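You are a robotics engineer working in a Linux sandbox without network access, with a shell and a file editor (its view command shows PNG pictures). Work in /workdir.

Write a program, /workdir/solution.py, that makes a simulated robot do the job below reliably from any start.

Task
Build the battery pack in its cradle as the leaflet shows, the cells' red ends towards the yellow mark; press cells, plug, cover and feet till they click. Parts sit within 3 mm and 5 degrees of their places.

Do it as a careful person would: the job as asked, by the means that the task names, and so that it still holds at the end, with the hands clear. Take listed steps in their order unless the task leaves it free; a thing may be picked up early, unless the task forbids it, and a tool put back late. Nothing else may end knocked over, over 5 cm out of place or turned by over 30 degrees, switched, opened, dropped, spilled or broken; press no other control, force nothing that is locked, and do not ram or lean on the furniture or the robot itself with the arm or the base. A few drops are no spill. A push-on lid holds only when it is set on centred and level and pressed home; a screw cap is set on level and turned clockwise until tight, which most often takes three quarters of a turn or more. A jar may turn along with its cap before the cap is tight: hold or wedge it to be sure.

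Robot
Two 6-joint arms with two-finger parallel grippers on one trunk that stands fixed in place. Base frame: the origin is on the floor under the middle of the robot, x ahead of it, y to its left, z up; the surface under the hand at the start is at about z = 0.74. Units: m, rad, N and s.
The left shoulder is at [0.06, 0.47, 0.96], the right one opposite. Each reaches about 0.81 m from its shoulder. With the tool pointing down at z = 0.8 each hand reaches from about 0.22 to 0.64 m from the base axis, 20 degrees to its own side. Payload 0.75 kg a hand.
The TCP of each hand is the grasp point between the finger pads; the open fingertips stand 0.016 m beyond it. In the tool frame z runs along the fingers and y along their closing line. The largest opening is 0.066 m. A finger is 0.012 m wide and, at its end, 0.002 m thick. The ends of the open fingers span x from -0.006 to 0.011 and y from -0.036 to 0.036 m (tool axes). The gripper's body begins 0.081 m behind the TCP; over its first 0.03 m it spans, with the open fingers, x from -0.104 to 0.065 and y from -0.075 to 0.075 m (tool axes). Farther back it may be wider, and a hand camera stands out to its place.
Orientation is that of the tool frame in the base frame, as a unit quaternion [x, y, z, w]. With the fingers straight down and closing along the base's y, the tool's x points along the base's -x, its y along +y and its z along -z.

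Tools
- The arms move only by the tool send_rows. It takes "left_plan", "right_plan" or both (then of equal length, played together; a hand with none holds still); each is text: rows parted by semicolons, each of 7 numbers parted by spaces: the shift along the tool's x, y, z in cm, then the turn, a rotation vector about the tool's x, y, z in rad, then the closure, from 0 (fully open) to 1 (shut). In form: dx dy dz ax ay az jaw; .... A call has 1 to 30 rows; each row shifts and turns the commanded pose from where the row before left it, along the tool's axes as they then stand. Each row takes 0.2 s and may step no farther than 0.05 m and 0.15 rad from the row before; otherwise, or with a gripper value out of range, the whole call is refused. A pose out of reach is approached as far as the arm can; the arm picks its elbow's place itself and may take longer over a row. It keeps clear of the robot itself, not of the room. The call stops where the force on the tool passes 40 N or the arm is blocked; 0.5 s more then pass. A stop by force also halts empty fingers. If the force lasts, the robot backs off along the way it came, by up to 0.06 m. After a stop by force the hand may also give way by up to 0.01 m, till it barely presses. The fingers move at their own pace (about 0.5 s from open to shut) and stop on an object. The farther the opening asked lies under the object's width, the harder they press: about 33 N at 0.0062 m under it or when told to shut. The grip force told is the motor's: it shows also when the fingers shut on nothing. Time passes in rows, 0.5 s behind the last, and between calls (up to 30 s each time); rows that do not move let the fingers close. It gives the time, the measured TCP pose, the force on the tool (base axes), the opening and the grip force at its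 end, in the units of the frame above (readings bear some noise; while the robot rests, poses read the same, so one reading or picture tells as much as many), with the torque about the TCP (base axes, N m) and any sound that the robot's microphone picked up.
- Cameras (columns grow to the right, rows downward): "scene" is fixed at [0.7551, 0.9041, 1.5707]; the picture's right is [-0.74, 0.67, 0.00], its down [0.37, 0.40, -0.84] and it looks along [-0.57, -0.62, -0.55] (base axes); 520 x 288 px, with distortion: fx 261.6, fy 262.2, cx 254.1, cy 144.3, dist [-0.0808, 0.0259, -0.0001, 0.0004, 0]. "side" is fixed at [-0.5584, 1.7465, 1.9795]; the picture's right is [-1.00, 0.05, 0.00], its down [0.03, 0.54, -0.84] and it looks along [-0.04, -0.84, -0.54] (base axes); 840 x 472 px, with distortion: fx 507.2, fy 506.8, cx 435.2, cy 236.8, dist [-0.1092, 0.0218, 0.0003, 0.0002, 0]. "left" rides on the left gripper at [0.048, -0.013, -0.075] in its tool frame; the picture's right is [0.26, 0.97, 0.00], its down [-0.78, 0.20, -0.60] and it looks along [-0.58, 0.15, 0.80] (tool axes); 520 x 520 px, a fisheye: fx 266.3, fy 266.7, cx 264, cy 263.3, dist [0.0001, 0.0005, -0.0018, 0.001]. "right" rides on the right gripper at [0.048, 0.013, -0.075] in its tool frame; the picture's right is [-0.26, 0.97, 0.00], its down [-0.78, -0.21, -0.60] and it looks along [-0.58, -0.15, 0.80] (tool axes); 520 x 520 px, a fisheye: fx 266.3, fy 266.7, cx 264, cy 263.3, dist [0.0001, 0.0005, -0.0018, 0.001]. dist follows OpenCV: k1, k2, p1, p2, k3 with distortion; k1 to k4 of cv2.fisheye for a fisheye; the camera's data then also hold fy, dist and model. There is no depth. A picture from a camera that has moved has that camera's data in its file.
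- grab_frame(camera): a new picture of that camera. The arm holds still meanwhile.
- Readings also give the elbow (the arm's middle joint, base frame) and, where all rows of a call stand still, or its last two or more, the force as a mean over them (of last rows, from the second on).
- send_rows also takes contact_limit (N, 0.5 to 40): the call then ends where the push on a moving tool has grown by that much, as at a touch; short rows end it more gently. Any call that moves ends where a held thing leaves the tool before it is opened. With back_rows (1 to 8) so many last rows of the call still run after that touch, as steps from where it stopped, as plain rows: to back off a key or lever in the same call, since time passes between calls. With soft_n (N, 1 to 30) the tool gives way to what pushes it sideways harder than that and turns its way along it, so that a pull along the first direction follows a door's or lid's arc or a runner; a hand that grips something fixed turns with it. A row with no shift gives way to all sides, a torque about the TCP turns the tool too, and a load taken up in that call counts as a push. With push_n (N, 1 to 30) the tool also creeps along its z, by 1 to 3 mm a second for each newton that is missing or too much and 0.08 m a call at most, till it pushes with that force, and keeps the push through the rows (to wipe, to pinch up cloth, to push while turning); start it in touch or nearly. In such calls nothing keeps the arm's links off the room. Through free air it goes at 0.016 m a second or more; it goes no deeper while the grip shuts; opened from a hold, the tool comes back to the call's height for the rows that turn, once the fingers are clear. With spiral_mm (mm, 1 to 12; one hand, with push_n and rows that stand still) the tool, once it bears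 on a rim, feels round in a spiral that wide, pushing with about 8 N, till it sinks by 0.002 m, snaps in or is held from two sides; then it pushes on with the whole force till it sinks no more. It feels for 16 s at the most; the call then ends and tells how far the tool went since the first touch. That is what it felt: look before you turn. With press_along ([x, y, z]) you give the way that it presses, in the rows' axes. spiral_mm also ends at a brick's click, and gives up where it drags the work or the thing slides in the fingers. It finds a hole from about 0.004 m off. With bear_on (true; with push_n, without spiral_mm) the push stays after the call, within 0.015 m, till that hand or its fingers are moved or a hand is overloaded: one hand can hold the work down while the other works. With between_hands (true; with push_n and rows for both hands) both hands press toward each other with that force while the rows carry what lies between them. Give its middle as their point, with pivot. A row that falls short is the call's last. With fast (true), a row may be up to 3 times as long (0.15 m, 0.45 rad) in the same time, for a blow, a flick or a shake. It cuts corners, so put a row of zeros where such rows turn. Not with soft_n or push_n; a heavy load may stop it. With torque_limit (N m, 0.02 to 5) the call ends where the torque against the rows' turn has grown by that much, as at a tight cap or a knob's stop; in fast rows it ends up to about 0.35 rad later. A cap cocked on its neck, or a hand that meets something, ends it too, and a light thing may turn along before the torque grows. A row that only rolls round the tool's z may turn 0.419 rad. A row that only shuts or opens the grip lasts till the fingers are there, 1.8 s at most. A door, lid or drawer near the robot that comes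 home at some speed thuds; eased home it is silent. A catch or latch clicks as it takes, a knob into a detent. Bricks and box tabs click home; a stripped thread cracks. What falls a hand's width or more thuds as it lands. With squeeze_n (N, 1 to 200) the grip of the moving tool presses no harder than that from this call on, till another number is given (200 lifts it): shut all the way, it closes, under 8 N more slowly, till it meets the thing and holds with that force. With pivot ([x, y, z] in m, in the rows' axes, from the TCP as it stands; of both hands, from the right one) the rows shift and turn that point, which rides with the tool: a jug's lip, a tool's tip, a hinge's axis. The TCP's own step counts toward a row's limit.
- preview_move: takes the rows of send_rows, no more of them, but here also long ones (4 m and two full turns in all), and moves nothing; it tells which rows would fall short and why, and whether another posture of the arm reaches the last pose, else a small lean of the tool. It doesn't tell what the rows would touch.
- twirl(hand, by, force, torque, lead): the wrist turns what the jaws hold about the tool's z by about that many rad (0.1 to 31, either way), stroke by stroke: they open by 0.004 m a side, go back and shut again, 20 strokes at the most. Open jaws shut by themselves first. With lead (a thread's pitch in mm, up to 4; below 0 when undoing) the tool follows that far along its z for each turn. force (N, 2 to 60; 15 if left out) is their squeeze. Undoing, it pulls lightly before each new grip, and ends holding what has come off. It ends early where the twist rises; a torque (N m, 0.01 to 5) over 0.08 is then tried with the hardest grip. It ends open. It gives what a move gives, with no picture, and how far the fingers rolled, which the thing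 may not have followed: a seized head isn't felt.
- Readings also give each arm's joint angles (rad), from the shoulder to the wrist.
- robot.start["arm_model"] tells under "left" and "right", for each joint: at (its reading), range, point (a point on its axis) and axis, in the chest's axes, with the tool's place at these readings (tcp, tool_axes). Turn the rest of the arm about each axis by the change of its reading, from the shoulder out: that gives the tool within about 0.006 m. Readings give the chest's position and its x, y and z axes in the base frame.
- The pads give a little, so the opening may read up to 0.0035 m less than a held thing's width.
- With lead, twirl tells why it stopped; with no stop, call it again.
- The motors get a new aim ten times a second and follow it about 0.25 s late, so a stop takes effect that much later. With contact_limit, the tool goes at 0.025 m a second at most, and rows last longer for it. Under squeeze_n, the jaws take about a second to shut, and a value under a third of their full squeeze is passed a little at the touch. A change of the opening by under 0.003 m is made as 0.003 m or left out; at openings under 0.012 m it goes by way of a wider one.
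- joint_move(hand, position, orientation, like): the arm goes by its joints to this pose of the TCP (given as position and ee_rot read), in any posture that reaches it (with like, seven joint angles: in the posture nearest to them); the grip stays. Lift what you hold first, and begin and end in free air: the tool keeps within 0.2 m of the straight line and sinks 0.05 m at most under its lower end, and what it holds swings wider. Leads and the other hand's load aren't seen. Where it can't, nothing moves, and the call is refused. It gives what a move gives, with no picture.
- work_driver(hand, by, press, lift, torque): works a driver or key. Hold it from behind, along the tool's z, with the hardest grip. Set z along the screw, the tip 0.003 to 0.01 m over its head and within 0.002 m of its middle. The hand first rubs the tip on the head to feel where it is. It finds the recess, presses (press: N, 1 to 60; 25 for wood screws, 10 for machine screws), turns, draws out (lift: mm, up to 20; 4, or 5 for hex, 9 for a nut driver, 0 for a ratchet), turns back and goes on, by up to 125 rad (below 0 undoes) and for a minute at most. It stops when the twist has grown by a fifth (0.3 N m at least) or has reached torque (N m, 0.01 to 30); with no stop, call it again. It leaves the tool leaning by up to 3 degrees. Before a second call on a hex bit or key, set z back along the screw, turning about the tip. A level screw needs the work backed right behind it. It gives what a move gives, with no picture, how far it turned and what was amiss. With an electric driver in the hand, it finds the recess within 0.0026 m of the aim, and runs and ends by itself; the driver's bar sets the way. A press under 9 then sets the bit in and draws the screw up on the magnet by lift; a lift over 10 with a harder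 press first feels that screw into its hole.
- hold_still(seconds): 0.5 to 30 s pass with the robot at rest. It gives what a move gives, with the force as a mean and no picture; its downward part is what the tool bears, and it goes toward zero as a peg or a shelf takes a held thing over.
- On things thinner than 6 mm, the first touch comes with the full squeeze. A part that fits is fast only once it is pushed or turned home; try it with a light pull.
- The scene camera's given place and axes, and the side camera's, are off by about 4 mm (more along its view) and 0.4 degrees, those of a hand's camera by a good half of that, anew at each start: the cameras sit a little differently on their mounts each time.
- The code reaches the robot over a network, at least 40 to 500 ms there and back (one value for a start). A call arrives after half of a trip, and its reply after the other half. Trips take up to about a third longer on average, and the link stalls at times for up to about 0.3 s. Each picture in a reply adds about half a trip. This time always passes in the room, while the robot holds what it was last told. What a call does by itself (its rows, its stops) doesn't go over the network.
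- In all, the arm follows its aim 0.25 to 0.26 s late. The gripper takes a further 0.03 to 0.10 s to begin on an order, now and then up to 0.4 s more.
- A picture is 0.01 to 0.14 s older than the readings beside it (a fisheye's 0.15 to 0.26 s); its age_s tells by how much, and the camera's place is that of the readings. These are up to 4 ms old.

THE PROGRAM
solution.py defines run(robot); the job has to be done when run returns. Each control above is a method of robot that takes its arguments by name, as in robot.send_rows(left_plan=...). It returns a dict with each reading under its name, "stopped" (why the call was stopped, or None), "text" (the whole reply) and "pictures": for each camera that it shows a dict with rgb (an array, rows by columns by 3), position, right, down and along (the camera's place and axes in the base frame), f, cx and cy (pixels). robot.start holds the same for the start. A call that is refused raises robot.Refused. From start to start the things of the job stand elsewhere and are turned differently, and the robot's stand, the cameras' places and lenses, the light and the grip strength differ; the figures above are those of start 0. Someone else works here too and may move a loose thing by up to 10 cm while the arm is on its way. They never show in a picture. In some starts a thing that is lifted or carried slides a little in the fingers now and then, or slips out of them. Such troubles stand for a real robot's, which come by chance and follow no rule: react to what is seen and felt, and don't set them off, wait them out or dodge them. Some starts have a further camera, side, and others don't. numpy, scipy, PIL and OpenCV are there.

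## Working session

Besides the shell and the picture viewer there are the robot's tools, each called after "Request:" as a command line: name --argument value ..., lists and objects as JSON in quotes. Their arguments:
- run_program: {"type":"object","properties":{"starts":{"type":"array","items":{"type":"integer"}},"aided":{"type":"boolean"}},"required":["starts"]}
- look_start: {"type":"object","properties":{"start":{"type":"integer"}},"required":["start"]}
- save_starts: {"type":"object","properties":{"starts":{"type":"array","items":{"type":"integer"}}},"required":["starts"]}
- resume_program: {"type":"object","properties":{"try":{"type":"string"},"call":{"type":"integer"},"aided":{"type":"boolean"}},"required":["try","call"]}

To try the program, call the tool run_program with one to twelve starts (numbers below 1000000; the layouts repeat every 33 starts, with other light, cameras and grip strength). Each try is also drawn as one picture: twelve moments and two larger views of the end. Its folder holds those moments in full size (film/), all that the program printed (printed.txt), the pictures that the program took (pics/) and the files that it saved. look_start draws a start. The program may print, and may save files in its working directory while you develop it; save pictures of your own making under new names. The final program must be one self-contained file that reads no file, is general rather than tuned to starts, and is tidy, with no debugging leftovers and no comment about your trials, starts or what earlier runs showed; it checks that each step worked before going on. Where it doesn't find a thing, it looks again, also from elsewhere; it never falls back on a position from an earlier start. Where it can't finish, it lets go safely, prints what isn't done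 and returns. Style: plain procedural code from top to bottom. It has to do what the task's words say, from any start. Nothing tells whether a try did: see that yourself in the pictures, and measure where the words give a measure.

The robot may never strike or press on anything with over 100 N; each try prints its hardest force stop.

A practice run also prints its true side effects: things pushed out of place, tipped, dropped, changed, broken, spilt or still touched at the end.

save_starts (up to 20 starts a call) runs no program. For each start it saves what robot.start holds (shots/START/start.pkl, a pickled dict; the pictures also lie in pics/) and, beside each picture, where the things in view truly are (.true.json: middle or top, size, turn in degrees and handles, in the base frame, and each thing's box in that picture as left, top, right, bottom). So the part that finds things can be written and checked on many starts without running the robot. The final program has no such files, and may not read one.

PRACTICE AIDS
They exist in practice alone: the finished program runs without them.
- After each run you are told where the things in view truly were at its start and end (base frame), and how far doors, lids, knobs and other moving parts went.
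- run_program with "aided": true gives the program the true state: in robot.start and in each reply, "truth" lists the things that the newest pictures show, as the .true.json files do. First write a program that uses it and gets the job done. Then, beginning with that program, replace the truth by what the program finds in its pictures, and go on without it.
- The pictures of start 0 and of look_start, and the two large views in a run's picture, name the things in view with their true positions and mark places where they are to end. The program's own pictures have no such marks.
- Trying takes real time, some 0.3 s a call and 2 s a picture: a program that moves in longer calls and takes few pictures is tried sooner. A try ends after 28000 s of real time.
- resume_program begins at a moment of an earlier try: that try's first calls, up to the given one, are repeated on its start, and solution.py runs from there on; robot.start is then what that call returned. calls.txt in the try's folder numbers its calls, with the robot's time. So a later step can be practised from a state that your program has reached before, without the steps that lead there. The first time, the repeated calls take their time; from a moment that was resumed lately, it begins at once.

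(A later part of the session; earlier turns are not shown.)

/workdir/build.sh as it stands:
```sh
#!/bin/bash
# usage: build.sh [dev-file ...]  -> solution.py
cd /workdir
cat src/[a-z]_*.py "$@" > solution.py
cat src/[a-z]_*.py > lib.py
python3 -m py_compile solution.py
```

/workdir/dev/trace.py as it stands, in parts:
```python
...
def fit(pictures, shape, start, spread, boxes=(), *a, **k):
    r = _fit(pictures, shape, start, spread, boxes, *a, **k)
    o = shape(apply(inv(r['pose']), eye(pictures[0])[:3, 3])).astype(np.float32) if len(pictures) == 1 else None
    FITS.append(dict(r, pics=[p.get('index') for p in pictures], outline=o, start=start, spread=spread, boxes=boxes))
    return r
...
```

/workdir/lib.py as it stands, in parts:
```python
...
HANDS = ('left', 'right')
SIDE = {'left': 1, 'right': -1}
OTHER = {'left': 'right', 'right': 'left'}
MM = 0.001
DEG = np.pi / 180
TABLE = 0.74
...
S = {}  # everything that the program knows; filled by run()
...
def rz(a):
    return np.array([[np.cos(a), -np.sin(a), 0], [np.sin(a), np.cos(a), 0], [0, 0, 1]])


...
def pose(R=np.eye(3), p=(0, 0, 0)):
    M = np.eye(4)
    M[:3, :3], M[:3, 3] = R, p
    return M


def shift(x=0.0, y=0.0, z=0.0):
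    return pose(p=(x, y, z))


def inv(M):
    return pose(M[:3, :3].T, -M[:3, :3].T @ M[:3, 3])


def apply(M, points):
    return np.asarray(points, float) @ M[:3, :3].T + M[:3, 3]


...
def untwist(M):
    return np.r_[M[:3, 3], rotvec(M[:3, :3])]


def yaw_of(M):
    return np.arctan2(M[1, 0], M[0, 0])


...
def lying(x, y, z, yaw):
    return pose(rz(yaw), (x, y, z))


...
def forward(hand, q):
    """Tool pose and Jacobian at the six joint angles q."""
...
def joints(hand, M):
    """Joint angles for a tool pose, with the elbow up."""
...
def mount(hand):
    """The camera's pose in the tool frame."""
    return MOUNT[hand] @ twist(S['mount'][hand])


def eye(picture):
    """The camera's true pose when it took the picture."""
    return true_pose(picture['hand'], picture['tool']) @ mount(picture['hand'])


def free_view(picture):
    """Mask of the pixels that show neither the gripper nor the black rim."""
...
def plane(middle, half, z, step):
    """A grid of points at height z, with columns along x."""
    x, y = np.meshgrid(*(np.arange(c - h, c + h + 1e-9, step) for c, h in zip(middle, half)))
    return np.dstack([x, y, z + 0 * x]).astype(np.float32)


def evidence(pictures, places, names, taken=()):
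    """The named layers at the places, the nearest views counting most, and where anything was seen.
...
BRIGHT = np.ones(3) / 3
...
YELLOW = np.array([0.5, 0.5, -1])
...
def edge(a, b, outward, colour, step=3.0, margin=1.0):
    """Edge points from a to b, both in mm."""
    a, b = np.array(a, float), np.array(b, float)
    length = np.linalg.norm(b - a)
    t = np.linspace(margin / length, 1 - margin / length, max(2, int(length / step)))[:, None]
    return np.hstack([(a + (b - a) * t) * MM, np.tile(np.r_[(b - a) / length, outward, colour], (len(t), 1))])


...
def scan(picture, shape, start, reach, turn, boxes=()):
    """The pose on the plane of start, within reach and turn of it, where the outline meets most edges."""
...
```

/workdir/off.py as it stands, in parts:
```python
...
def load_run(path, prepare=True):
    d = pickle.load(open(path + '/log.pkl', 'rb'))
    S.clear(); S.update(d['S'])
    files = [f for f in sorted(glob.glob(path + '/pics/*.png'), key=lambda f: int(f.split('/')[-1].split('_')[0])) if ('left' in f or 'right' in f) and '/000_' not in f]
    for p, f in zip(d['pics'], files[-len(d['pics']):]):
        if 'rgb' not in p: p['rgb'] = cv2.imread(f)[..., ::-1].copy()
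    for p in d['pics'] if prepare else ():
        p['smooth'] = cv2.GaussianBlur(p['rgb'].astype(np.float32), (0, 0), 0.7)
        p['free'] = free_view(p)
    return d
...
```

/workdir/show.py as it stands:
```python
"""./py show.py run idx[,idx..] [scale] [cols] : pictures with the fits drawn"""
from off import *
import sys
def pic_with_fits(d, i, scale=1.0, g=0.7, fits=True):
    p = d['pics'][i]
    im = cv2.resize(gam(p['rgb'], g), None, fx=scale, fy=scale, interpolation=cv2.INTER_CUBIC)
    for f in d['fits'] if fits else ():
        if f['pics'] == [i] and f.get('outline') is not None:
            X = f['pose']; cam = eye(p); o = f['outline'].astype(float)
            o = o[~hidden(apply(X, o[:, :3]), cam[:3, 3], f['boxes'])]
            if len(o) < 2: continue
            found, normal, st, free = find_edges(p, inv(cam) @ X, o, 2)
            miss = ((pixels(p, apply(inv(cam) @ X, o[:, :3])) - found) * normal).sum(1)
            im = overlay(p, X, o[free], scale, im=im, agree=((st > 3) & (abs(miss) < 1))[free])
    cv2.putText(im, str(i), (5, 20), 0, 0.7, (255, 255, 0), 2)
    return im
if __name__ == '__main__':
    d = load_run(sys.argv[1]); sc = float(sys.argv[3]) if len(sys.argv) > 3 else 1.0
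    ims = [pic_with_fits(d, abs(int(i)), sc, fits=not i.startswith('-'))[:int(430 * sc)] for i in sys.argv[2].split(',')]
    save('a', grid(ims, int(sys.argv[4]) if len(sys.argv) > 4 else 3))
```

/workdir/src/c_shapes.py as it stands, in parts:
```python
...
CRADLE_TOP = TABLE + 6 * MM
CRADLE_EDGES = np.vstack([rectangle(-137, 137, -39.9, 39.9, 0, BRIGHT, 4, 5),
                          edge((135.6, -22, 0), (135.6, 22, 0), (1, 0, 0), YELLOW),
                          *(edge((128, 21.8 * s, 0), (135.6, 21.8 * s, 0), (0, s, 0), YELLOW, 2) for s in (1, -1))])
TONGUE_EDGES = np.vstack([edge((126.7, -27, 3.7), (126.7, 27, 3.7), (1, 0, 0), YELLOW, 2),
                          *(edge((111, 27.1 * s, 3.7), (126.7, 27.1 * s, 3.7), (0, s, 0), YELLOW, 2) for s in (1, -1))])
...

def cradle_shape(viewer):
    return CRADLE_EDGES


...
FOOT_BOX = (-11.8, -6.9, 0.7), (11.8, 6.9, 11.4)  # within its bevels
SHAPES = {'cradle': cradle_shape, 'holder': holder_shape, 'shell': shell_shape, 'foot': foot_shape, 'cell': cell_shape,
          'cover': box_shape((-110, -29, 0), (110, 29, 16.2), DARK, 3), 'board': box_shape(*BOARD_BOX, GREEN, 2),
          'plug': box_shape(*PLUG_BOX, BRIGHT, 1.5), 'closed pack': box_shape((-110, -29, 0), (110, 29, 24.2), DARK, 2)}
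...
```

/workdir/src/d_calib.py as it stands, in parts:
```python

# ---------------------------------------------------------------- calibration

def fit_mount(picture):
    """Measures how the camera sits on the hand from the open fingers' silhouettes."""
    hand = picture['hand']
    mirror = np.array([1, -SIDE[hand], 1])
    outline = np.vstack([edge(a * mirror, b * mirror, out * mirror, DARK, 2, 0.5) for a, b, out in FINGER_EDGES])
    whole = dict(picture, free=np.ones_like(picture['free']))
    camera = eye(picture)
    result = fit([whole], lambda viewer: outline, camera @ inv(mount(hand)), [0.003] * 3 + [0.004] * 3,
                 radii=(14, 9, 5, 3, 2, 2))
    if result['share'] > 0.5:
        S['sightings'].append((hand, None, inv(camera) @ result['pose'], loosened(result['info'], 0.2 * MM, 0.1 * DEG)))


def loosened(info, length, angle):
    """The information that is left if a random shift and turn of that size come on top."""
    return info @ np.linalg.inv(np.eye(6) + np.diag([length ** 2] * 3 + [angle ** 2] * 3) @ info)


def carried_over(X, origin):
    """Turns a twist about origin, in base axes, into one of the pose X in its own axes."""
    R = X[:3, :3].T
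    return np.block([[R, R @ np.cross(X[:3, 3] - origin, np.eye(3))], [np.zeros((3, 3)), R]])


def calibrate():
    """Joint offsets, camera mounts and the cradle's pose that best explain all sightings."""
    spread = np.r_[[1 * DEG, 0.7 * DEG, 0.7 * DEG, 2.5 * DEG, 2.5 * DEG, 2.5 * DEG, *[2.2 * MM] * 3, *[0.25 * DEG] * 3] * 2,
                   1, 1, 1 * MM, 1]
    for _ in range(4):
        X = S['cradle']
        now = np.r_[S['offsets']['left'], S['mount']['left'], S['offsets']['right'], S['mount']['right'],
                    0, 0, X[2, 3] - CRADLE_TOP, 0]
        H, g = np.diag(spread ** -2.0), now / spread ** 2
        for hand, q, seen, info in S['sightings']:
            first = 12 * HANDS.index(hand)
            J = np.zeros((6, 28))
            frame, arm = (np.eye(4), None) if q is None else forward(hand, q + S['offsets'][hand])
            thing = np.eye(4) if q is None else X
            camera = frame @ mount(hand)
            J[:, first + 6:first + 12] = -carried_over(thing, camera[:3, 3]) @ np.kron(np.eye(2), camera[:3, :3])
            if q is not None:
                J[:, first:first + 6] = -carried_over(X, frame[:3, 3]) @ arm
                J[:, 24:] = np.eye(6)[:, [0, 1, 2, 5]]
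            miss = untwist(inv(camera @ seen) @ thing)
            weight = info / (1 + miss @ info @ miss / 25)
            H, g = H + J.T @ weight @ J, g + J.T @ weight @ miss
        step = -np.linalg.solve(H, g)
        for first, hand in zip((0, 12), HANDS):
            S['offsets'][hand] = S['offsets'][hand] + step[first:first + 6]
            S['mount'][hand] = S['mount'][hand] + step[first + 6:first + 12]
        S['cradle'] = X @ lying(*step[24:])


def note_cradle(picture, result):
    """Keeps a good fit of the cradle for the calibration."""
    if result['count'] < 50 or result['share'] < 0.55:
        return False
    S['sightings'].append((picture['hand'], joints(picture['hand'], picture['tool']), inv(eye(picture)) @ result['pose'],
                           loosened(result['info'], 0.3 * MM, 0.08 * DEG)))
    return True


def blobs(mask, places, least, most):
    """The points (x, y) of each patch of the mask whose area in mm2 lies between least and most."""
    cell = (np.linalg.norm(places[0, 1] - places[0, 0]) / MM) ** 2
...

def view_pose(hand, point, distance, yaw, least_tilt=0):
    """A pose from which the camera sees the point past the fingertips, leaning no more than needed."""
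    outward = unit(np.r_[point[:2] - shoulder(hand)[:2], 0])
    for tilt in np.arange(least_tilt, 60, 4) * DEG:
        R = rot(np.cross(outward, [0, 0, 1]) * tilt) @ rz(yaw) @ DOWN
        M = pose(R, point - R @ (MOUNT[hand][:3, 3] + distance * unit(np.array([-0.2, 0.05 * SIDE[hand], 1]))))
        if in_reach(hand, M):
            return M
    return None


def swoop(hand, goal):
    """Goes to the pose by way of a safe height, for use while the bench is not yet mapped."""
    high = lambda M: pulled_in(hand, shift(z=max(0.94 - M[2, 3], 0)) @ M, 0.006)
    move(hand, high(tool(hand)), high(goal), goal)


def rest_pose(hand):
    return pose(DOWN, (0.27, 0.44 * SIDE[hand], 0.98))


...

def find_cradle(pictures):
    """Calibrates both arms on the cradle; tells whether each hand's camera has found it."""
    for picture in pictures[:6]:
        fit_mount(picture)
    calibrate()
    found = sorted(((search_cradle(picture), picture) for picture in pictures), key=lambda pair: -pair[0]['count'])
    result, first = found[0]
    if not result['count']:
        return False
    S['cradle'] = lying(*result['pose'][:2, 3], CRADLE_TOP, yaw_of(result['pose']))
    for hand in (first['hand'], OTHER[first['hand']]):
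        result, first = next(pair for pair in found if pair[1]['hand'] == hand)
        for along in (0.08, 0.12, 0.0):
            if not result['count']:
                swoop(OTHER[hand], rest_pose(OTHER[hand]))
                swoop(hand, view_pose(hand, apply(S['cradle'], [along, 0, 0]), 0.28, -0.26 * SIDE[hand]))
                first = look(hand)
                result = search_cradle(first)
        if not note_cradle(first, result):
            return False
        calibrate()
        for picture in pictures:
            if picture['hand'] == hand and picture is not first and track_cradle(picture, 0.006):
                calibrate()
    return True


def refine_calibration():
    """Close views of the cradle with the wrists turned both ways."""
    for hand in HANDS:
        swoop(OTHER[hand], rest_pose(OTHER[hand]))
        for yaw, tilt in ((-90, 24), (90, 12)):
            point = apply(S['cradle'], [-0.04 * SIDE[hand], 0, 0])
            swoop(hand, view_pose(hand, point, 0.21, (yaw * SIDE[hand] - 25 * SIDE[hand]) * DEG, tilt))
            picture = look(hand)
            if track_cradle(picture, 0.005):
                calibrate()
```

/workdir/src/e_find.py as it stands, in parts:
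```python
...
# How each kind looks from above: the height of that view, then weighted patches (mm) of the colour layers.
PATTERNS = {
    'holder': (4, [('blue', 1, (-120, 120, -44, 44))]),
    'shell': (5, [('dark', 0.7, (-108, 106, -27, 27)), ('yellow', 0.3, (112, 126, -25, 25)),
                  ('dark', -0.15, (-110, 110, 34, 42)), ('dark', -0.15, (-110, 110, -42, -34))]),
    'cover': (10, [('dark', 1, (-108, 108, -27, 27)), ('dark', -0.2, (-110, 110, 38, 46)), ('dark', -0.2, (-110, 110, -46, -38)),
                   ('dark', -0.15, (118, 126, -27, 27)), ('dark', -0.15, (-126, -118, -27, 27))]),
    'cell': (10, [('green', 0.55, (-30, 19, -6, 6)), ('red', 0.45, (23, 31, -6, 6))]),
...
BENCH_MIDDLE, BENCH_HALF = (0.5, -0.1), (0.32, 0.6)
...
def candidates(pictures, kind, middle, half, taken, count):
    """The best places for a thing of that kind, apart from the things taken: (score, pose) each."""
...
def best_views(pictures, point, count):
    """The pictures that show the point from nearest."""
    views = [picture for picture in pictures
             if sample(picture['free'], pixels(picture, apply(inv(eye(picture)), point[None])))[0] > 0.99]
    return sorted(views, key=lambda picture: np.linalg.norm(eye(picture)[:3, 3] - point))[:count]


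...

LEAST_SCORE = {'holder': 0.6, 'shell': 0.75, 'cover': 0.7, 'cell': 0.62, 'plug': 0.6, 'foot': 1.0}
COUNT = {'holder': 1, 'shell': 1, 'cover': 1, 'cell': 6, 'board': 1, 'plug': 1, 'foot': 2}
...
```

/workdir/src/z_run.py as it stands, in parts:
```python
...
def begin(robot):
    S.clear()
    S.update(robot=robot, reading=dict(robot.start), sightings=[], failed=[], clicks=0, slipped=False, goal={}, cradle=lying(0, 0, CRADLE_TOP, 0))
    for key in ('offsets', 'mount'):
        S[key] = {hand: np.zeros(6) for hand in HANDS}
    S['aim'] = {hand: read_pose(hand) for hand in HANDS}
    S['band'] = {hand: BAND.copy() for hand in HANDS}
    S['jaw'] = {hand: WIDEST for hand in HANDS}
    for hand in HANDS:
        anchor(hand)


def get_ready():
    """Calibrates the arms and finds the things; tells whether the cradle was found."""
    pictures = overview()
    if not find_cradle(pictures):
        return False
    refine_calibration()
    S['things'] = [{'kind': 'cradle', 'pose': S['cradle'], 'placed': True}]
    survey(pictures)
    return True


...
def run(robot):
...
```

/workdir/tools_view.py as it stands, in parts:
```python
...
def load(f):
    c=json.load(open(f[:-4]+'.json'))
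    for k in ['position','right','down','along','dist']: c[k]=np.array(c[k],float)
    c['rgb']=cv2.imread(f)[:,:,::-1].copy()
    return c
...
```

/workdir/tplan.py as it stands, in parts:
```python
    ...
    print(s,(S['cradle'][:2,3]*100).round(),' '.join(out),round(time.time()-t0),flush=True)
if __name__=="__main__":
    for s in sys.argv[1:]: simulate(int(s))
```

```bash
cd /workdir && python3 - <<'E'
import re
p='src/c_shapes.py'; s=open(p).read()
old=s[s.index("CRADLE_EDGES = "):s.index("TONGUE_EDGES")]
new='''# The plate's ends are left out in the middle, where the end stops could be taken for them.
PLATE_EDGES = np.vstack([*(edge((-137, 39.9 * s, 0), (137, 39.9 * s, 0), (0, s, 0), BRIGHT, 4, 5) for s in (1, -1)),
                         *(edge((137 * e, 21 * s, 0), (137 * e, 37 * s, 0), (e, 0, 0), BRIGHT, 2) for s in (1, -1) for e in (1, -1))])
MARK_EDGES = np.vstack([edge((135.6, -22, 0), (135.6, 22, 0), (1, 0, 0), YELLOW),
                        *(edge((128, 21.8 * s, 0), (135.6, 21.8 * s, 0), (0, s, 0), YELLOW, 2) for s in (1, -1))])
'''
s=s.replace(old,new)
s=s.replace('''def cradle_shape(viewer):
    return CRADLE_EDGES
''','''def plate_shape(viewer):
    return PLATE_EDGES


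def cradle_shape(viewer):
    return np.vstack([PLATE_EDGES, MARK_EDGES])
''')
s=s.replace("SHAPES = {'cradle': cradle_shape,","SHAPES = {'cradle': plate_shape,")
open(p,'w').write(s)

p='src/e_find.py'; s=open(p).read()
s=s.replace('''PATTERNS = {
''','''PATTERNS = {
    'cradle': (6, [*((name, 1, (-135, 135, -38, 38)) for name in ('cream', 'green', 'red', 'yellow')),
                   ('cream', -0.3, (-135, 135, 46, 54)), ('cream', -0.3, (-135, 135, -54, -46)),
                   ('cream', -0.15, (143, 151, -38, 38)), ('cream', -0.15, (-151, -143, -38, 38))]),
''')
s=s.replace('''                   ('dark', -0.15, (118, 126, -27, 27)), ('dark', -0.15, (-126, -118, -27, 27))]),''','''                   *((name, weight, (x, x + 12, -27, 27)) for name, weight in (('dark', -0.15), ('yellow', -0.5)) for x in (114, -126))]),''')
s=s.replace("LEAST_SCORE = {'holder'","LEAST_SCORE = {'cradle': 0.45, 'holder'")
open(p,'w').write(s)

p='src/d_calib.py'; s=open(p).read()
s=s.replace("S['sightings'].append((hand, None, inv(camera)","S['sightings'].append((hand, None, None, inv(camera)")
old=s[s.index("def calibrate():"):s.index("def view_pose(")]
new='''def calibrate():
    """Joint offsets, camera mounts and the landmarks' poses that best explain all sightings."""
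    marks = S['marks']
    spread = np.r_[[1 * DEG, 0.7 * DEG, 0.7 * DEG, 2.5 * DEG, 2.5 * DEG, 2.5 * DEG, *[2.2 * MM] * 3, *[0.25 * DEG] * 3] * 2,
                   [1, 1, 1 * MM, 1] * len(marks)]
    for _ in range(5):
        now = np.concatenate([S[key][hand] for hand in HANDS for key in ('offsets', 'mount')]
                             + [(0, 0, X[2, 3] - LANDMARKS[kind], 0) for kind, X in marks.items()])
        H, g = np.diag(spread ** -2.0), now / spread ** 2
        for hand, q, kind, seen, info in S['sightings']:
            first = 12 * HANDS.index(hand)
            J = np.zeros((6, len(now)))
            frame, arm = forward(hand, q + S['offsets'][hand]) if kind else (np.eye(4), None)
            X = marks.get(kind, np.eye(4))
            camera = frame @ mount(hand)
            J[:, first + 6:first + 12] = -carried_over(X, camera[:3, 3]) @ np.kron(np.eye(2), camera[:3, :3])
            if kind:
                J[:, first:first + 6] = -carried_over(X, frame[:3, 3]) @ arm
                J[:, 24 + 4 * list(marks).index(kind):][:, :4] = np.eye(6)[:, [0, 1, 2, 5]]
            miss = untwist(inv(camera @ seen) @ X)
            weight = info / (1 + miss @ info @ miss / 25)
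            H, g = H + J.T @ weight @ J, g + J.T @ weight @ miss
        step = -np.linalg.solve(H, g)
        for first, hand in zip((0, 12), HANDS):
            S['offsets'][hand] = S['offsets'][hand] + step[first:first + 6]
            S['mount'][hand] = S['mount'][hand] + step[first + 6:first + 12]
        for kind, change in zip(marks, step[24:].reshape(-1, 4)):
            marks[kind] = marks[kind] @ lying(*change)


def note_sighting(picture, kind, result):
    """Keeps a good fit of a landmark for the calibration; tells whether it was one."""
    if result['count'] < 50 or result['share'] < 0.72:
        return False
    X, info = result['pose'], loosened(result['info'], 0.3 * MM, 0.08 * DEG)
    mark = S['marks'].setdefault(kind, lying(*X[:2, 3], LANDMARKS[kind], yaw_of(X)))
    if mark[:3, 0] @ X[:3, 0] < 0 and kind != 'shell':
        flip = np.diag([-1, -1, 1] * 2)
        X, info = X @ pose(rz(np.pi)), flip @ info @ flip
    if np.linalg.norm(mark[:3, 3] - X[:3, 3]) > 0.08 or mark[:3, 0] @ X[:3, 0] < 0.97:
        return False
    S['sightings'].append((picture['hand'], joints(picture['hand'], picture['tool']), kind, inv(eye(picture)) @ X, info))
    calibrate()
    return True


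def search_landmarks(pictures):
    """Looks for each landmark anywhere in the pictures of one hand."""
    for kind, height in LANDMARKS.items():
        for score, X in candidates(pictures, kind, BENCH_MIDDLE, BENCH_HALF, [], 2):
            for picture in best_views(pictures, X[:3, 3], 2) if score > 0.8 * LEAST_SCORE[kind] else ():
                results = [fit([picture], SHAPES[kind], shift(z=height - TABLE) @ X, [0.02, 0.02, 0.015, 4 * DEG, 4 * DEG, 10 * DEG],
                               radii=(*wide, 7, 5, 3, 2, 2)) for wide in ((9,), (24, 18, 14, 10))]
                if note_sighting(picture, kind, max(results, key=lambda result: result['count'])):
                    break


def track_landmarks(picture):
    """Fits the landmarks near where the calibration expects them."""
    for kind in S['marks']:
        for doubt in (0.004, 0.01) if best_views([picture], S['marks'][kind][:3, 3], 1) or kind == 'cradle' else ():
            start = scan(picture, SHAPES[kind], S['marks'][kind], 2 * doubt, 6 * doubt)
            if note_sighting(picture, kind, fit([picture], SHAPES[kind], start, [doubt] * 3 + [4 * doubt] * 3)):
                break


'''
s=s.replace(old,new)
old=s[s.index("def find_cradle("):]
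new='''def towards_mark(pictures, X):
    """The cradle's pose with x towards the yellow mark, which a cell may hide."""
    ends = [X, X @ pose(rz(np.pi))]
    maps = [evidence(pictures, apply(end, plane((0.131, 0), (0.003, 0.02), 0, MM)), ('yellow', 'green', 'red'))[0] for end in ends]
    return ends[np.argmax([(8 * one['yellow'] + one['green'] + one['red']).mean() for one in maps])]


def find_cradle(pictures):
    """Calibrates both arms on the big things and finds the cradle; tells whether that has worked."""
    for picture in pictures[:6]:
        fit_mount(picture)
    calibrate()
    for hand in HANDS:
        search_landmarks([picture for picture in pictures if picture['hand'] == hand])
    for hand, y in (('left', 0.0), ('right', 0.0), ('left', 0.15), ('right', -0.15)):
        if 'cradle' not in S['marks'] or not any(one[0] == hand and one[2] for one in S['sightings']):
            swoop(OTHER[hand], rest_pose(OTHER[hand]))
            swoop(hand, view_pose(hand, np.array([0.47, y, TABLE]), 0.32, -1.2 * SIDE[hand]))
            search_landmarks([look(hand)])
    if 'cradle' not in S['marks']:
        return False
    for picture in pictures:
        track_landmarks(picture)
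    close = []
    for hand in HANDS:  # near views, with the wrist turned both ways
        swoop(OTHER[hand], rest_pose(OTHER[hand]))
        for yaw, tilt in ((-90, 24), (90, 12)):
            point = S['marks']['cradle'][:3, 3] + [0, 0.04 * SIDE[hand], 0]
            swoop(hand, view_pose(hand, point, 0.21, (yaw - 25) * SIDE[hand] * DEG, tilt))
            close.append(look(hand))
            track_landmarks(close[-1])
    S['cradle'] = towards_mark(pictures + close, S['marks']['cradle'])
    return True
'''
s=s.replace(old,new)
s=s.replace('''# ---------------------------------------------------------------- calibration
''','''# ---------------------------------------------------------------- calibration

LANDMARKS = {'holder': TABLE, 'shell': TABLE, 'cover': TABLE, 'cradle': CRADLE_TOP}  # with the height of each

''')
open(p,'w').write(s)
p='src/z_run.py'; s=open(p).read()
s=s.replace("    refine_calibration()\n","").replace("cradle=lying(0, 0, CRADLE_TOP, 0))","marks={})")
open(p,'w').write(s)
E
cat > tcal.py <<'E'
"""./py tcal.py run : replays the calibration"""
from off import *
import sys, time
def load_first(run, n=16):
    d = pickle.load(open(run + '/log.pkl', 'rb'))
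    files = [f for f in sorted(glob.glob(run + '/pics/*.png'), key=lambda f: int(f.split('/')[-1].split('_')[0])) if ('left' in f or 'right' in f) and '/000_' not in f]
    S.clear(); S.update(d['S'])
    P=d['pics']; n=next(i for i,p in enumerate(P+[dict(things=1)]) if p.get('things'))
    P=P[:n]
    for p, f in zip(P, files[-len(d['pics']):]):
        if 'rgb' not in p: p['rgb'] = cv2.imread(f)[..., ::-1].copy()
        p['smooth'] = cv2.GaussianBlur(p['rgb'].astype(np.float32), (0, 0), 0.7)
    return d,P
def replay_cal(run, verbose=True):
    d,P=load_first(run); old=dict(S); t0=time.process_time()
    for i,p in enumerate(P): p['index']=i
    S.clear(); S.update(sightings=[],failed=[],marks={})
    for key in ('offsets','mount'): S[key]={h:np.zeros(6) for h in HANDS}
    for p in P: p['free']=free_view(p)
    rest=P[8:]
    lib.swoop=lambda *a:None
    def look(hand):
        own=[i for i,p in enumerate(rest) if p['hand']==hand]
        return rest.pop(own[-2] if len(own)>1 else own[0]) if own else [p for p in P if p['hand']==hand][-1]
    lib.look=look
    if not hasattr(lib,'_nc'): lib._nc=lib.note_sighting
    def nc(picture,kind,result):
        ok=lib._nc(picture,kind,result)
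        if verbose: print(' pic',picture['index'],picture['hand'],kind,ok,result['count'],round(result['share'],2),(result['pose'][:3,3]*1000).round(1))
        return ok
    lib.note_sighting=nc
    ok=lib.find_cradle(P[:8])
    res=[]
    for hand,q,kind,seen,info in S['sightings']:
        if kind:
            m=untwist(inv(forward(hand,q+S['offsets'][hand])[0]@mount(hand)@seen)@S['marks'][kind]); res.append((hand[0],kind[:2],m@info@m))
    print(run[5:],ok,*(((S['cradle'][:3,3]*1000).round(1),round(yaw_of(S['cradle'])/DEG,1),'d',((S['cradle']-old['cradle'])[:3,3]*1000).round(1)) if ok else ()),
          *[h+':'+''.join(f"{k}{sum(r[:2]==(h,k) for r in res)}" for k in ('ho','sh','co','cr')) for h in 'lr'], f"med {np.median([r[2] for r in res]):.1f}", *[f"{a}{b}{c:.0f}" for a,b,c in res if c>20], f'cpu {time.process_time()-t0:.0f}',flush=True)
    if verbose:
        for h in HANDS: print(h,S['offsets'][h]/DEG,S['mount'][h]*[1000,1000,1000,57,57,57],'old',old['offsets'][h]/DEG)
        print({k:(X[:3,3]*1000).round(1) for k,X in S['marks'].items()})
    return d,P
if __name__=='__main__':
    for r in sys.argv[1:]: replay_cal(r,len(sys.argv)<3)
E
./build.sh dev/trace.py && ./py tcal.py runs/024_start23
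```

```text
 pic 2 left holder True 95 0.78 [350.4  -3.6 740.4]
 pic 6 left shell True 119 1.0 [418.9 240.8 739.5]
 pic 4 left cover True 111 0.97 [ 442.8 -190.7  746.7]
 pic 6 left cover False 104 1.0 [417.6 250.1 731. ]
 pic 0 left cover False 194 1.0 [418.7 256.3 728.7]
 pic 4 left cradle True 166 0.99 [494.6   5.2 744.9]
 pic 4 left cradle False 105 0.7 [666.9 -10.4 738.1]
 pic 2 left cradle False 117 0.7 [661.7   3.  753.1]
 pic 1 right holder True 107 0.81 [348.2  -4.5 741.5]
 pic 7 right shell False 96 1.0 [ 430.3 -185.1  750. ]
 pic 1 right shell False 171 0.59 [ 435.6 -183.8  749.8]
 pic 7 right cover True 96 1.0 [ 430.4 -185.   740. ]
 pic 7 right cradle True 163 0.97 [495.6   3.8 743.1]
 pic 1 right cradle False 87 0.69 [658.6  -6.4 751.4]
 pic 0 left holder True 75 0.96 [357.4   2.9 740.6]
 pic 0 left shell True 254 0.93 [421.6 250.9 740.1]
 pic 0 left cradle False 36 1.0 [494.8   4.7 745.5]
 pic 0 left cradle False 36 1.0 [494.6   4.6 745.7]
 pic 1 right holder True 108 0.82 [356.    4.2 741.3]
 pic 1 right cover True 194 1.0 [ 432.  -183.   739.6]
 pic 1 right cradle True 62 0.95 [495.6   5.8 745. ]
 pic 2 left holder True 95 0.78 [356.2   5.  740.2]
 pic 2 left shell True 233 0.84 [420.1 252.3 741.3]
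 pic 2 left cradle True 135 0.98 [495.2   5.2 745.7]
 pic 3 right cradle False 0 0.0 [502.1  -0.8 745. ]
 pic 3 right cradle False 0 0.0 [513.8 -14.3 745. ]
 pic 4 left cover True 110 0.96 [ 432.4 -182.3  740.5]
 pic 4 left cradle True 168 1.0 [496.    5.5 745.3]
 pic 5 right cover True 88 0.89 [ 434.6 -186.5  739.4]
 pic 5 right cradle False 47 1.0 [495.3   3.6 744.9]
 pic 5 right cradle False 47 1.0 [495.4   3.8 744.9]
 pic 6 left shell True 119 1.0 [420.2 251.1 739.6]
 pic 6 left cradle True 161 0.98 [494.7   3.5 744.2]
 pic 7 right cover True 96 1.0 [ 430.7 -184.5  740.6]
 pic 7 right cradle True 163 0.97 [494.3   4.5 744. ]
 pic 8 left cover True 191 0.98 [ 430.3 -185.2  740. ]
 pic 8 left cradle True 159 0.99 [494.3   4.1 745.8]
 pic 9 left holder True 88 1.0 [356.3   3.3 741. ]
 pic 9 left cradle True 131 0.98 [494.5   4.2 744.7]
 pic 10 right shell False 186 0.65 [422.  261.1 736.3]
 pic 10 right shell False 171 0.65 [420.7 255.9 738.6]
 pic 10 right cradle True 160 0.95 [494.6   5.3 744.4]
 pic 11 right holder True 82 1.0 [355.8   3.5 740. ]
 pic 11 right cradle True 126 1.0 [494.1   4.3 743.8]
024_start23 True [494.3   4.  744.9] -89.7 d [-4.8  8.7 -0.1] l:ho4sh4co3cr6 r:ho3sh0co4cr5 med 2.3 cpu 22
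left [-0.01  0.11 -0.09  1.36  0.5   3.6 ] [-0.07  0.89  0.65  0.15 -0.26 -0.11] old [ 0.75 -0.66  1.59  0.6  -1.73  5.4 ]
right [ 0.97  0.52 -0.7  -1.38 -0.97  0.27] [-1.56  0.01  1.81 -0.01  0.02  0.28] old [ 0.14  0.    0.1  -1.49 -1.19  0.09]
{'holder': array([355.4,   3.3, 740.2]), 'shell': array([419.6, 251.2, 739.6]), 'cover': array([ 431. , -184.8,  739.5]), 'cradle': array([494.3,   4. , 744.9])}
```

```bash
cd /workdir && python3 - <<'E'
p='src/d_calib.py'; s=open(p).read()
s=s.replace("S['sightings'].append((hand, None, None, inv(camera) @ result['pose'], loosened(result['info'], 0.2 * MM, 0.1 * DEG)))",
 "note = inv(camera) @ result['pose'], loosened(result['info'], 0.2 * MM, 0.1 * DEG)\n        S['sightings'][hand, tuple(joints(hand, picture['tool'])), None] = note")
s=s.replace("for hand, q, kind, seen, info in S['sightings']:","for (hand, q, kind), (seen, info) in S['sightings'].items():")
s=s.replace("S['sightings'].append((picture['hand'], joints(picture['hand'], picture['tool']), kind, inv(eye(picture)) @ X, info))",
 "S['sightings'][picture['hand'], tuple(joints(picture['hand'], picture['tool'])), kind] = inv(eye(picture)) @ X, info")
s=s.replace("result['share'] < 0.72:","result['share'] < (0.85 if kind == 'cradle' else 0.72):")
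old=s[s.index("def search_landmarks("):s.index("def track_landmarks(")]
new='''def search_landmark(pictures, kind):
    """Looks for the landmark anywhere in the pictures of one hand."""
    taken = [{'kind': other, 'pose': X} for other, X in S['marks'].items() if other != kind]
    for score, X in candidates(pictures, kind, BENCH_MIDDLE, BENCH_HALF, taken, 2):
        for picture in best_views(pictures, X[:3, 3], 2) if score > LEAST_SCORE[kind] else ():
            start, spread = shift(z=LANDMARKS[kind] - TABLE) @ X, [0.02, 0.02, 0.015, 4 * DEG, 4 * DEG, 10 * DEG]
            results = [fit([picture], SHAPES[kind], start, spread, radii=(*wide, 7, 5, 3, 2, 2)) for wide in ((9,), (24, 18, 14, 10))]
            if note_sighting(picture, kind, max(results, key=lambda result: result['count'])):
                return


'''
s=s.replace(old,new)
s=s.replace('''    for hand in HANDS:
        search_landmarks([picture for picture in pictures if picture['hand'] == hand])
''','''    for kind in LANDMARKS:
        for hand in HANDS:
            search_landmark([picture for picture in pictures if picture['hand'] == hand], kind)
''')
s=s.replace('''            search_landmarks([look(hand)])
''','''            picture = look(hand)
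            for kind in LANDMARKS:
                search_landmark([picture], kind)
''')
open(p,'w').write(s)
p='src/z_run.py'; s=open(p).read()
s=s.replace("sightings=[]","sightings={}")
open(p,'w').write(s)
p='tcal.py'; s=open(p).read()
s=s.replace("sightings=[]","sightings={}").replace("for hand,q,kind,seen,info in S['sightings']:","for (hand,q,kind),(seen,info) in S['sightings'].items():")
open(p,'w').write(s)
E
./build.sh dev/trace.py; R=$(for r in runs/017_* runs/019_* runs/021_* runs/024_*; do [ -f $r/log.pkl ] && echo $r; done); echo $R | xargs -n 20 -P 2 timeout 560 ./py tcal.py 2>&1 | sort
```

```text
017_start0 True [492.  -92.3 745.4] -89.1 d [ 0.5  0.1 -0.1] l:ho3sh2co2cr5 r:ho3sh1co3cr5 med 1.9 cpu 21
017_start1 True [492.9  45.2 745.1] -90.2 d [ 0.6  0.5 -0.8] l:ho3sh5co2cr6 r:ho2sh1co3cr3 med 4.0 lcr37 lsh59 lsh56 cpu 20
017_start2 True [495.   47.3 745.2] -90.4 d [ 0.2  0.4 -0.1] l:ho3sh5co2cr6 r:ho2sh1co3cr3 med 1.9 lsh163 lsh63 rsh22 cpu 21
017_start4 True [494.7  49.3 745.5] -89.9 d [ 0.7 -0.3  0.1] l:ho3sh4co2cr6 r:ho2sh1co1cr3 med 2.4 lsh22 rsh125 cpu 21
017_start5 True [493.4 -99.2 745.3] -90.1 d [ 0.  -0.7 -0.4] l:ho3sh2co2cr5 r:ho2sh1co5cr5 med 1.4 cpu 23
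017_start6 True [490.1  -5.8 744.6] -90.8 d [-0.2 -0.5 -0.3] l:ho3sh5co3cr5 r:ho3sh0co4cr5 med 2.2 rcr20 cpu 22
017_start7 True [494.3 -60.2 745.1] -91.1 d [ 0.  -0.7 -0.9] l:ho3sh5co3cr0 r:ho3sh0co3cr2 med 1.2 cpu 23
017_start8 True [494.5  49.  745.1] -90.0 d [ 1.7  0.9 -1.3] l:ho3sh4co2cr4 r:ho2sh1co2cr2 med 2.3 rsh21 cpu 21
017_start9 True [436.8 100.2 744.8] -90.0 d [1.1 0.9 0.1] l:ho3sh3co3cr6 r:ho2sh0co2cr3 med 2.7 cpu 20
019_start0 True [492.  -92.3 745.5] -89.1 d [0.2 0.3 0.3] l:ho2sh2co2cr5 r:ho3sh1co3cr5 med 1.4 cpu 22
019_start10 True [443.   48.8 745.4] -90.1 d [-10.6 -11.9  -0.4] l:ho2sh3co1cr4 r:ho1sh2co4cr4 med 5.6 rho27 cpu 23
019_start11 True [541.8 -46.5 745.4] -89.5 d [ 0.7 -0.9 -0.3] l:ho2sh3co3cr5 r:ho2sh2co3cr5 med 1.9 rsh32 cpu 23
019_start12 True [446.9   2.2 744.8] -89.7 d [ 0.4 -0.4 -0.5] l:ho3sh3co1cr5 r:ho3sh1co4cr4 med 2.4 cpu 22
019_start13 True [542.9 -52.4 744.6] -90.4 d [0.4 0.1 0.2] l:ho3sh4co2cr4 r:ho2sh1co5cr4 med 3.0 lsh91 cpu 20
019_start14 True [488.1   3.5 745.1] -89.3 d [ 0.8 -0.   0.2] l:ho3sh5co1cr5 r:ho2sh0co4cr3 med 2.2 lsh70 cpu 21
019_start15 True [497.3 -47.9 744.9] -89.8 d [ 0.6 -0.7 -0.7] l:ho3sh5co2cr5 r:ho3sh1co4cr5 med 3.8 rsh50 cpu 22
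019_start2 True [495.   47.4 745.3] -90.4 d [0.1 0.4 0.2] l:ho3sh5co2cr6 r:ho2sh0co3cr3 med 2.1 lsh152 lsh62 cpu 23
019_start8 True [494.1  48.8 745.1] -90.1 d [ 2.9  2.3 -1.2] l:ho3sh5co2cr5 r:ho2sh0co2cr2 med 2.8 lsh119 cpu 23
021_start35 True [495.3  46.4 745.3] -90.5 d [0.8 0.7 0.5] l:ho3sh4co2cr6 r:ho2sh0co4cr3 med 2.8 lsh174 lsh30 cpu 23
021_start40 True [495.2 -58.5 745.6] -91.0 d [ 0.1 -0.3  0.6] l:ho3sh4co3cr0 r:ho3sh0co3cr2 med 1.3 cpu 21
021_start43 True [443.1  48.7 744.8] -90.2 d [ 0.7  0.  -0.5] l:ho3sh4co2cr6 r:ho2sh1co4cr4 med 3.9 rsh384 cpu 20
021_start46 True [541.9 -53.9 745.1] -90.4 d [-16.  -15.5  -0.7] l:ho3sh4co2cr3 r:ho2sh3co5cr0 med 4.4 lsh35 rsh29 cpu 20
021_start49 True [494.8  -0.6 745.1] -90.0 d [ 0.9 -0.8 -0.6] l:ho3sh4co2cr5 r:ho3sh1co4cr5 med 3.4 cpu 22
021_start50 True [499.3  47.8 745.7] -90.3 d [ 0.1  0.  -1.2] l:ho3sh2co2cr6 r:ho2sh1co5cr3 med 3.6 cpu 22
021_start53 True [490.7 -96.6 745. ] -89.6 d [-1.3 -0.3 -1. ] l:ho2sh2co3cr2 r:ho3sh1co4cr1 med 4.8 rsh29 cpu 22
021_start54 True [493.9 -54.8 745.1] -90.5 d [ 0.3 -0.  -0.5] l:ho3sh5co2cr5 r:ho2sh1co3cr5 med 2.0 cpu 22
021_start60 True [543.9  98.7 745. ] -90.3 d [-1.1 -1.4 -0.3] l:ho3sh3co4cr6 r:ho1sh1co3cr3 med 2.8 rsh43 rcr66 cpu 23
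021_start63 True [544.3 -50.1 745.2] -89.9 d [ 2.  -1.6 -0.1] l:ho4sh5co3cr5 r:ho3sh2co4cr5 med 2.3 rsh255 cpu 23
024_start23 True [494.2   4.  745. ] -89.7 d [-4.9  8.7  0. ] l:ho3sh3co2cr5 r:ho2sh0co3cr4 med 2.6 cpu 22
024_start24 True [544.6   5.3 744.9] -89.3 d [ 0.9 -0.8 -0.2] l:ho3sh3co2cr5 r:ho2sh0co4cr5 med 2.9 cpu 23
024_start25 True [500.7 -49.7 745.6] -89.9 d [0.8 0.3 0.1] l:ho3sh4co2cr5 r:ho3sh1co3cr4 med 1.9 rsh39 cpu 20
024_start26 True [492.  103.4 745.1] -89.8 d [ 0.   0.4 -0.2] l:ho3sh4co4cr6 r:ho2sh2co4cr3 med 3.1 lsh103 cpu 21
024_start28 True [487.2  99.4 744.9] -89.9 d [ 0.   0.7 -0.3] l:ho3sh3co3cr6 r:ho2sh1co4cr3 med 3.2 rsh62 cpu 24
024_start29 True [487.7  48.6 744.9] -90.3 d [-0.  -0.  -0.9] l:ho3sh5co2cr5 r:ho2sh0co4cr3 med 3.6 cpu 18
024_start31 True [ 441.7 -100.9  744.3] -90.1 d [ 0.2 -1.   0.4] l:ho2sh4co3cr5 r:ho3sh1co5cr6 med 3.5 cpu 22
024_start32 True [499.  -54.1 745.8] -90.6 d [499.  -54.1  -0.2] l:ho2sh4co1cr3 r:ho2sh1co3cr2 med 1.5 rsh149 cpu 22
024_start34 True [493.   47.8 745.4] -90.1 d [1.  0.8 0.1] l:ho2sh5co2cr6 r:ho2sh0co3cr3 med 1.8 lsh23 cpu 23
024_start36 True [ 539.3 -104.   745.8] -90.8 d [ 0.4 -0.4 -0.6] l:ho1sh4co3cr5 r:ho3sh1co2cr5 med 1.9 cpu 24
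```

```bash
cd /workdir && for r in 017_start7 021_start53 024_start32; do ./py tcal.py runs/$r | grep -E "cradle|start" | awk '{printf "%s %s %s %s %s | ", $2,$3,$5,$6,$7} END {print ""}'; done; ./py show.py runs/021_start40 -2,-4,-7,-8,-9,-10 0.9 3
```

```text
4 left False 133 0.79 | 2 left False 90 0.7 | 2 left False 98 0.73 | 7 right False 139 0.83 | 1 right True 80 0.92 | 0 left False 12 1.0 | 0 left False 12 1.0 | 1 right True 80 0.92 | 2 left False 91 0.71 | 2 left False 87 0.65 | 3 right False 0 0.0 | 3 right False 0 0.0 | 4 left False 134 0.8 | 4 left False 133 0.79 | 5 right True 81 1.0 | 6 left False 120 0.81 | 6 left False 118 0.79 | 7 right False 139 0.83 | 7 right False 139 0.83 | 8 left False 137 0.82 | 8 left False 137 0.82 | 9 left False 96 0.76 | 9 left False 96 0.76 | 10 right False 135 0.8 | 10 right False 136 0.81 | 11 right False 98 0.82 | 11 right False 98 0.82 | True [494.3 745.1] -91.1 d | array([336.6, -49.8, 'shell': array([430.9, 199.9, | 
4 left True 148 0.88 | 7 right True 154 0.92 | 0 left False 0 0.0 | 0 left False 0 0.0 | 1 right False 90 0.77 | 1 right False 89 0.76 | 2 left False 63 0.73 | 2 left False 64 0.74 | 3 right False 0 0.0 | 3 right False 0 0.0 | 4 left True 148 0.88 | 5 right False 98 0.82 | 5 right False 97 0.81 | 6 left True 87 0.89 | 7 right True 154 0.92 | 9 left False 139 0.83 | 9 left False 139 0.83 | 8 left False 139 0.83 | 8 left False 139 0.83 | 11 right False 130 0.77 | 11 right False 129 0.77 | 12 right False 105 0.82 | 12 right False 105 0.82 | True [490.7 745. ] -89.6 | array([ 363.6, 741. ]), 'shell': | 
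4 left True 153 0.91 | 7 right True 153 0.91 | 0 left False 23 0.92 | 0 left False 29 0.88 | 1 right True 85 0.93 | 2 left True 136 0.96 | 3 right False 0 0.0 | 3 right False 0 0.0 | 4 left True 154 0.92 | 5 right False 68 0.83 | 5 right False 68 0.83 | 6 left True 152 0.9 | 7 right True 153 0.91 | 6 left True 152 0.9 | 6 left True 152 0.9 | 7 right True 153 0.91 | 7 right True 153 0.91 | True [499. 745.8] -90.6 d | array([337.4, -66.6, ]), 'shell': array([465.6, | 
```

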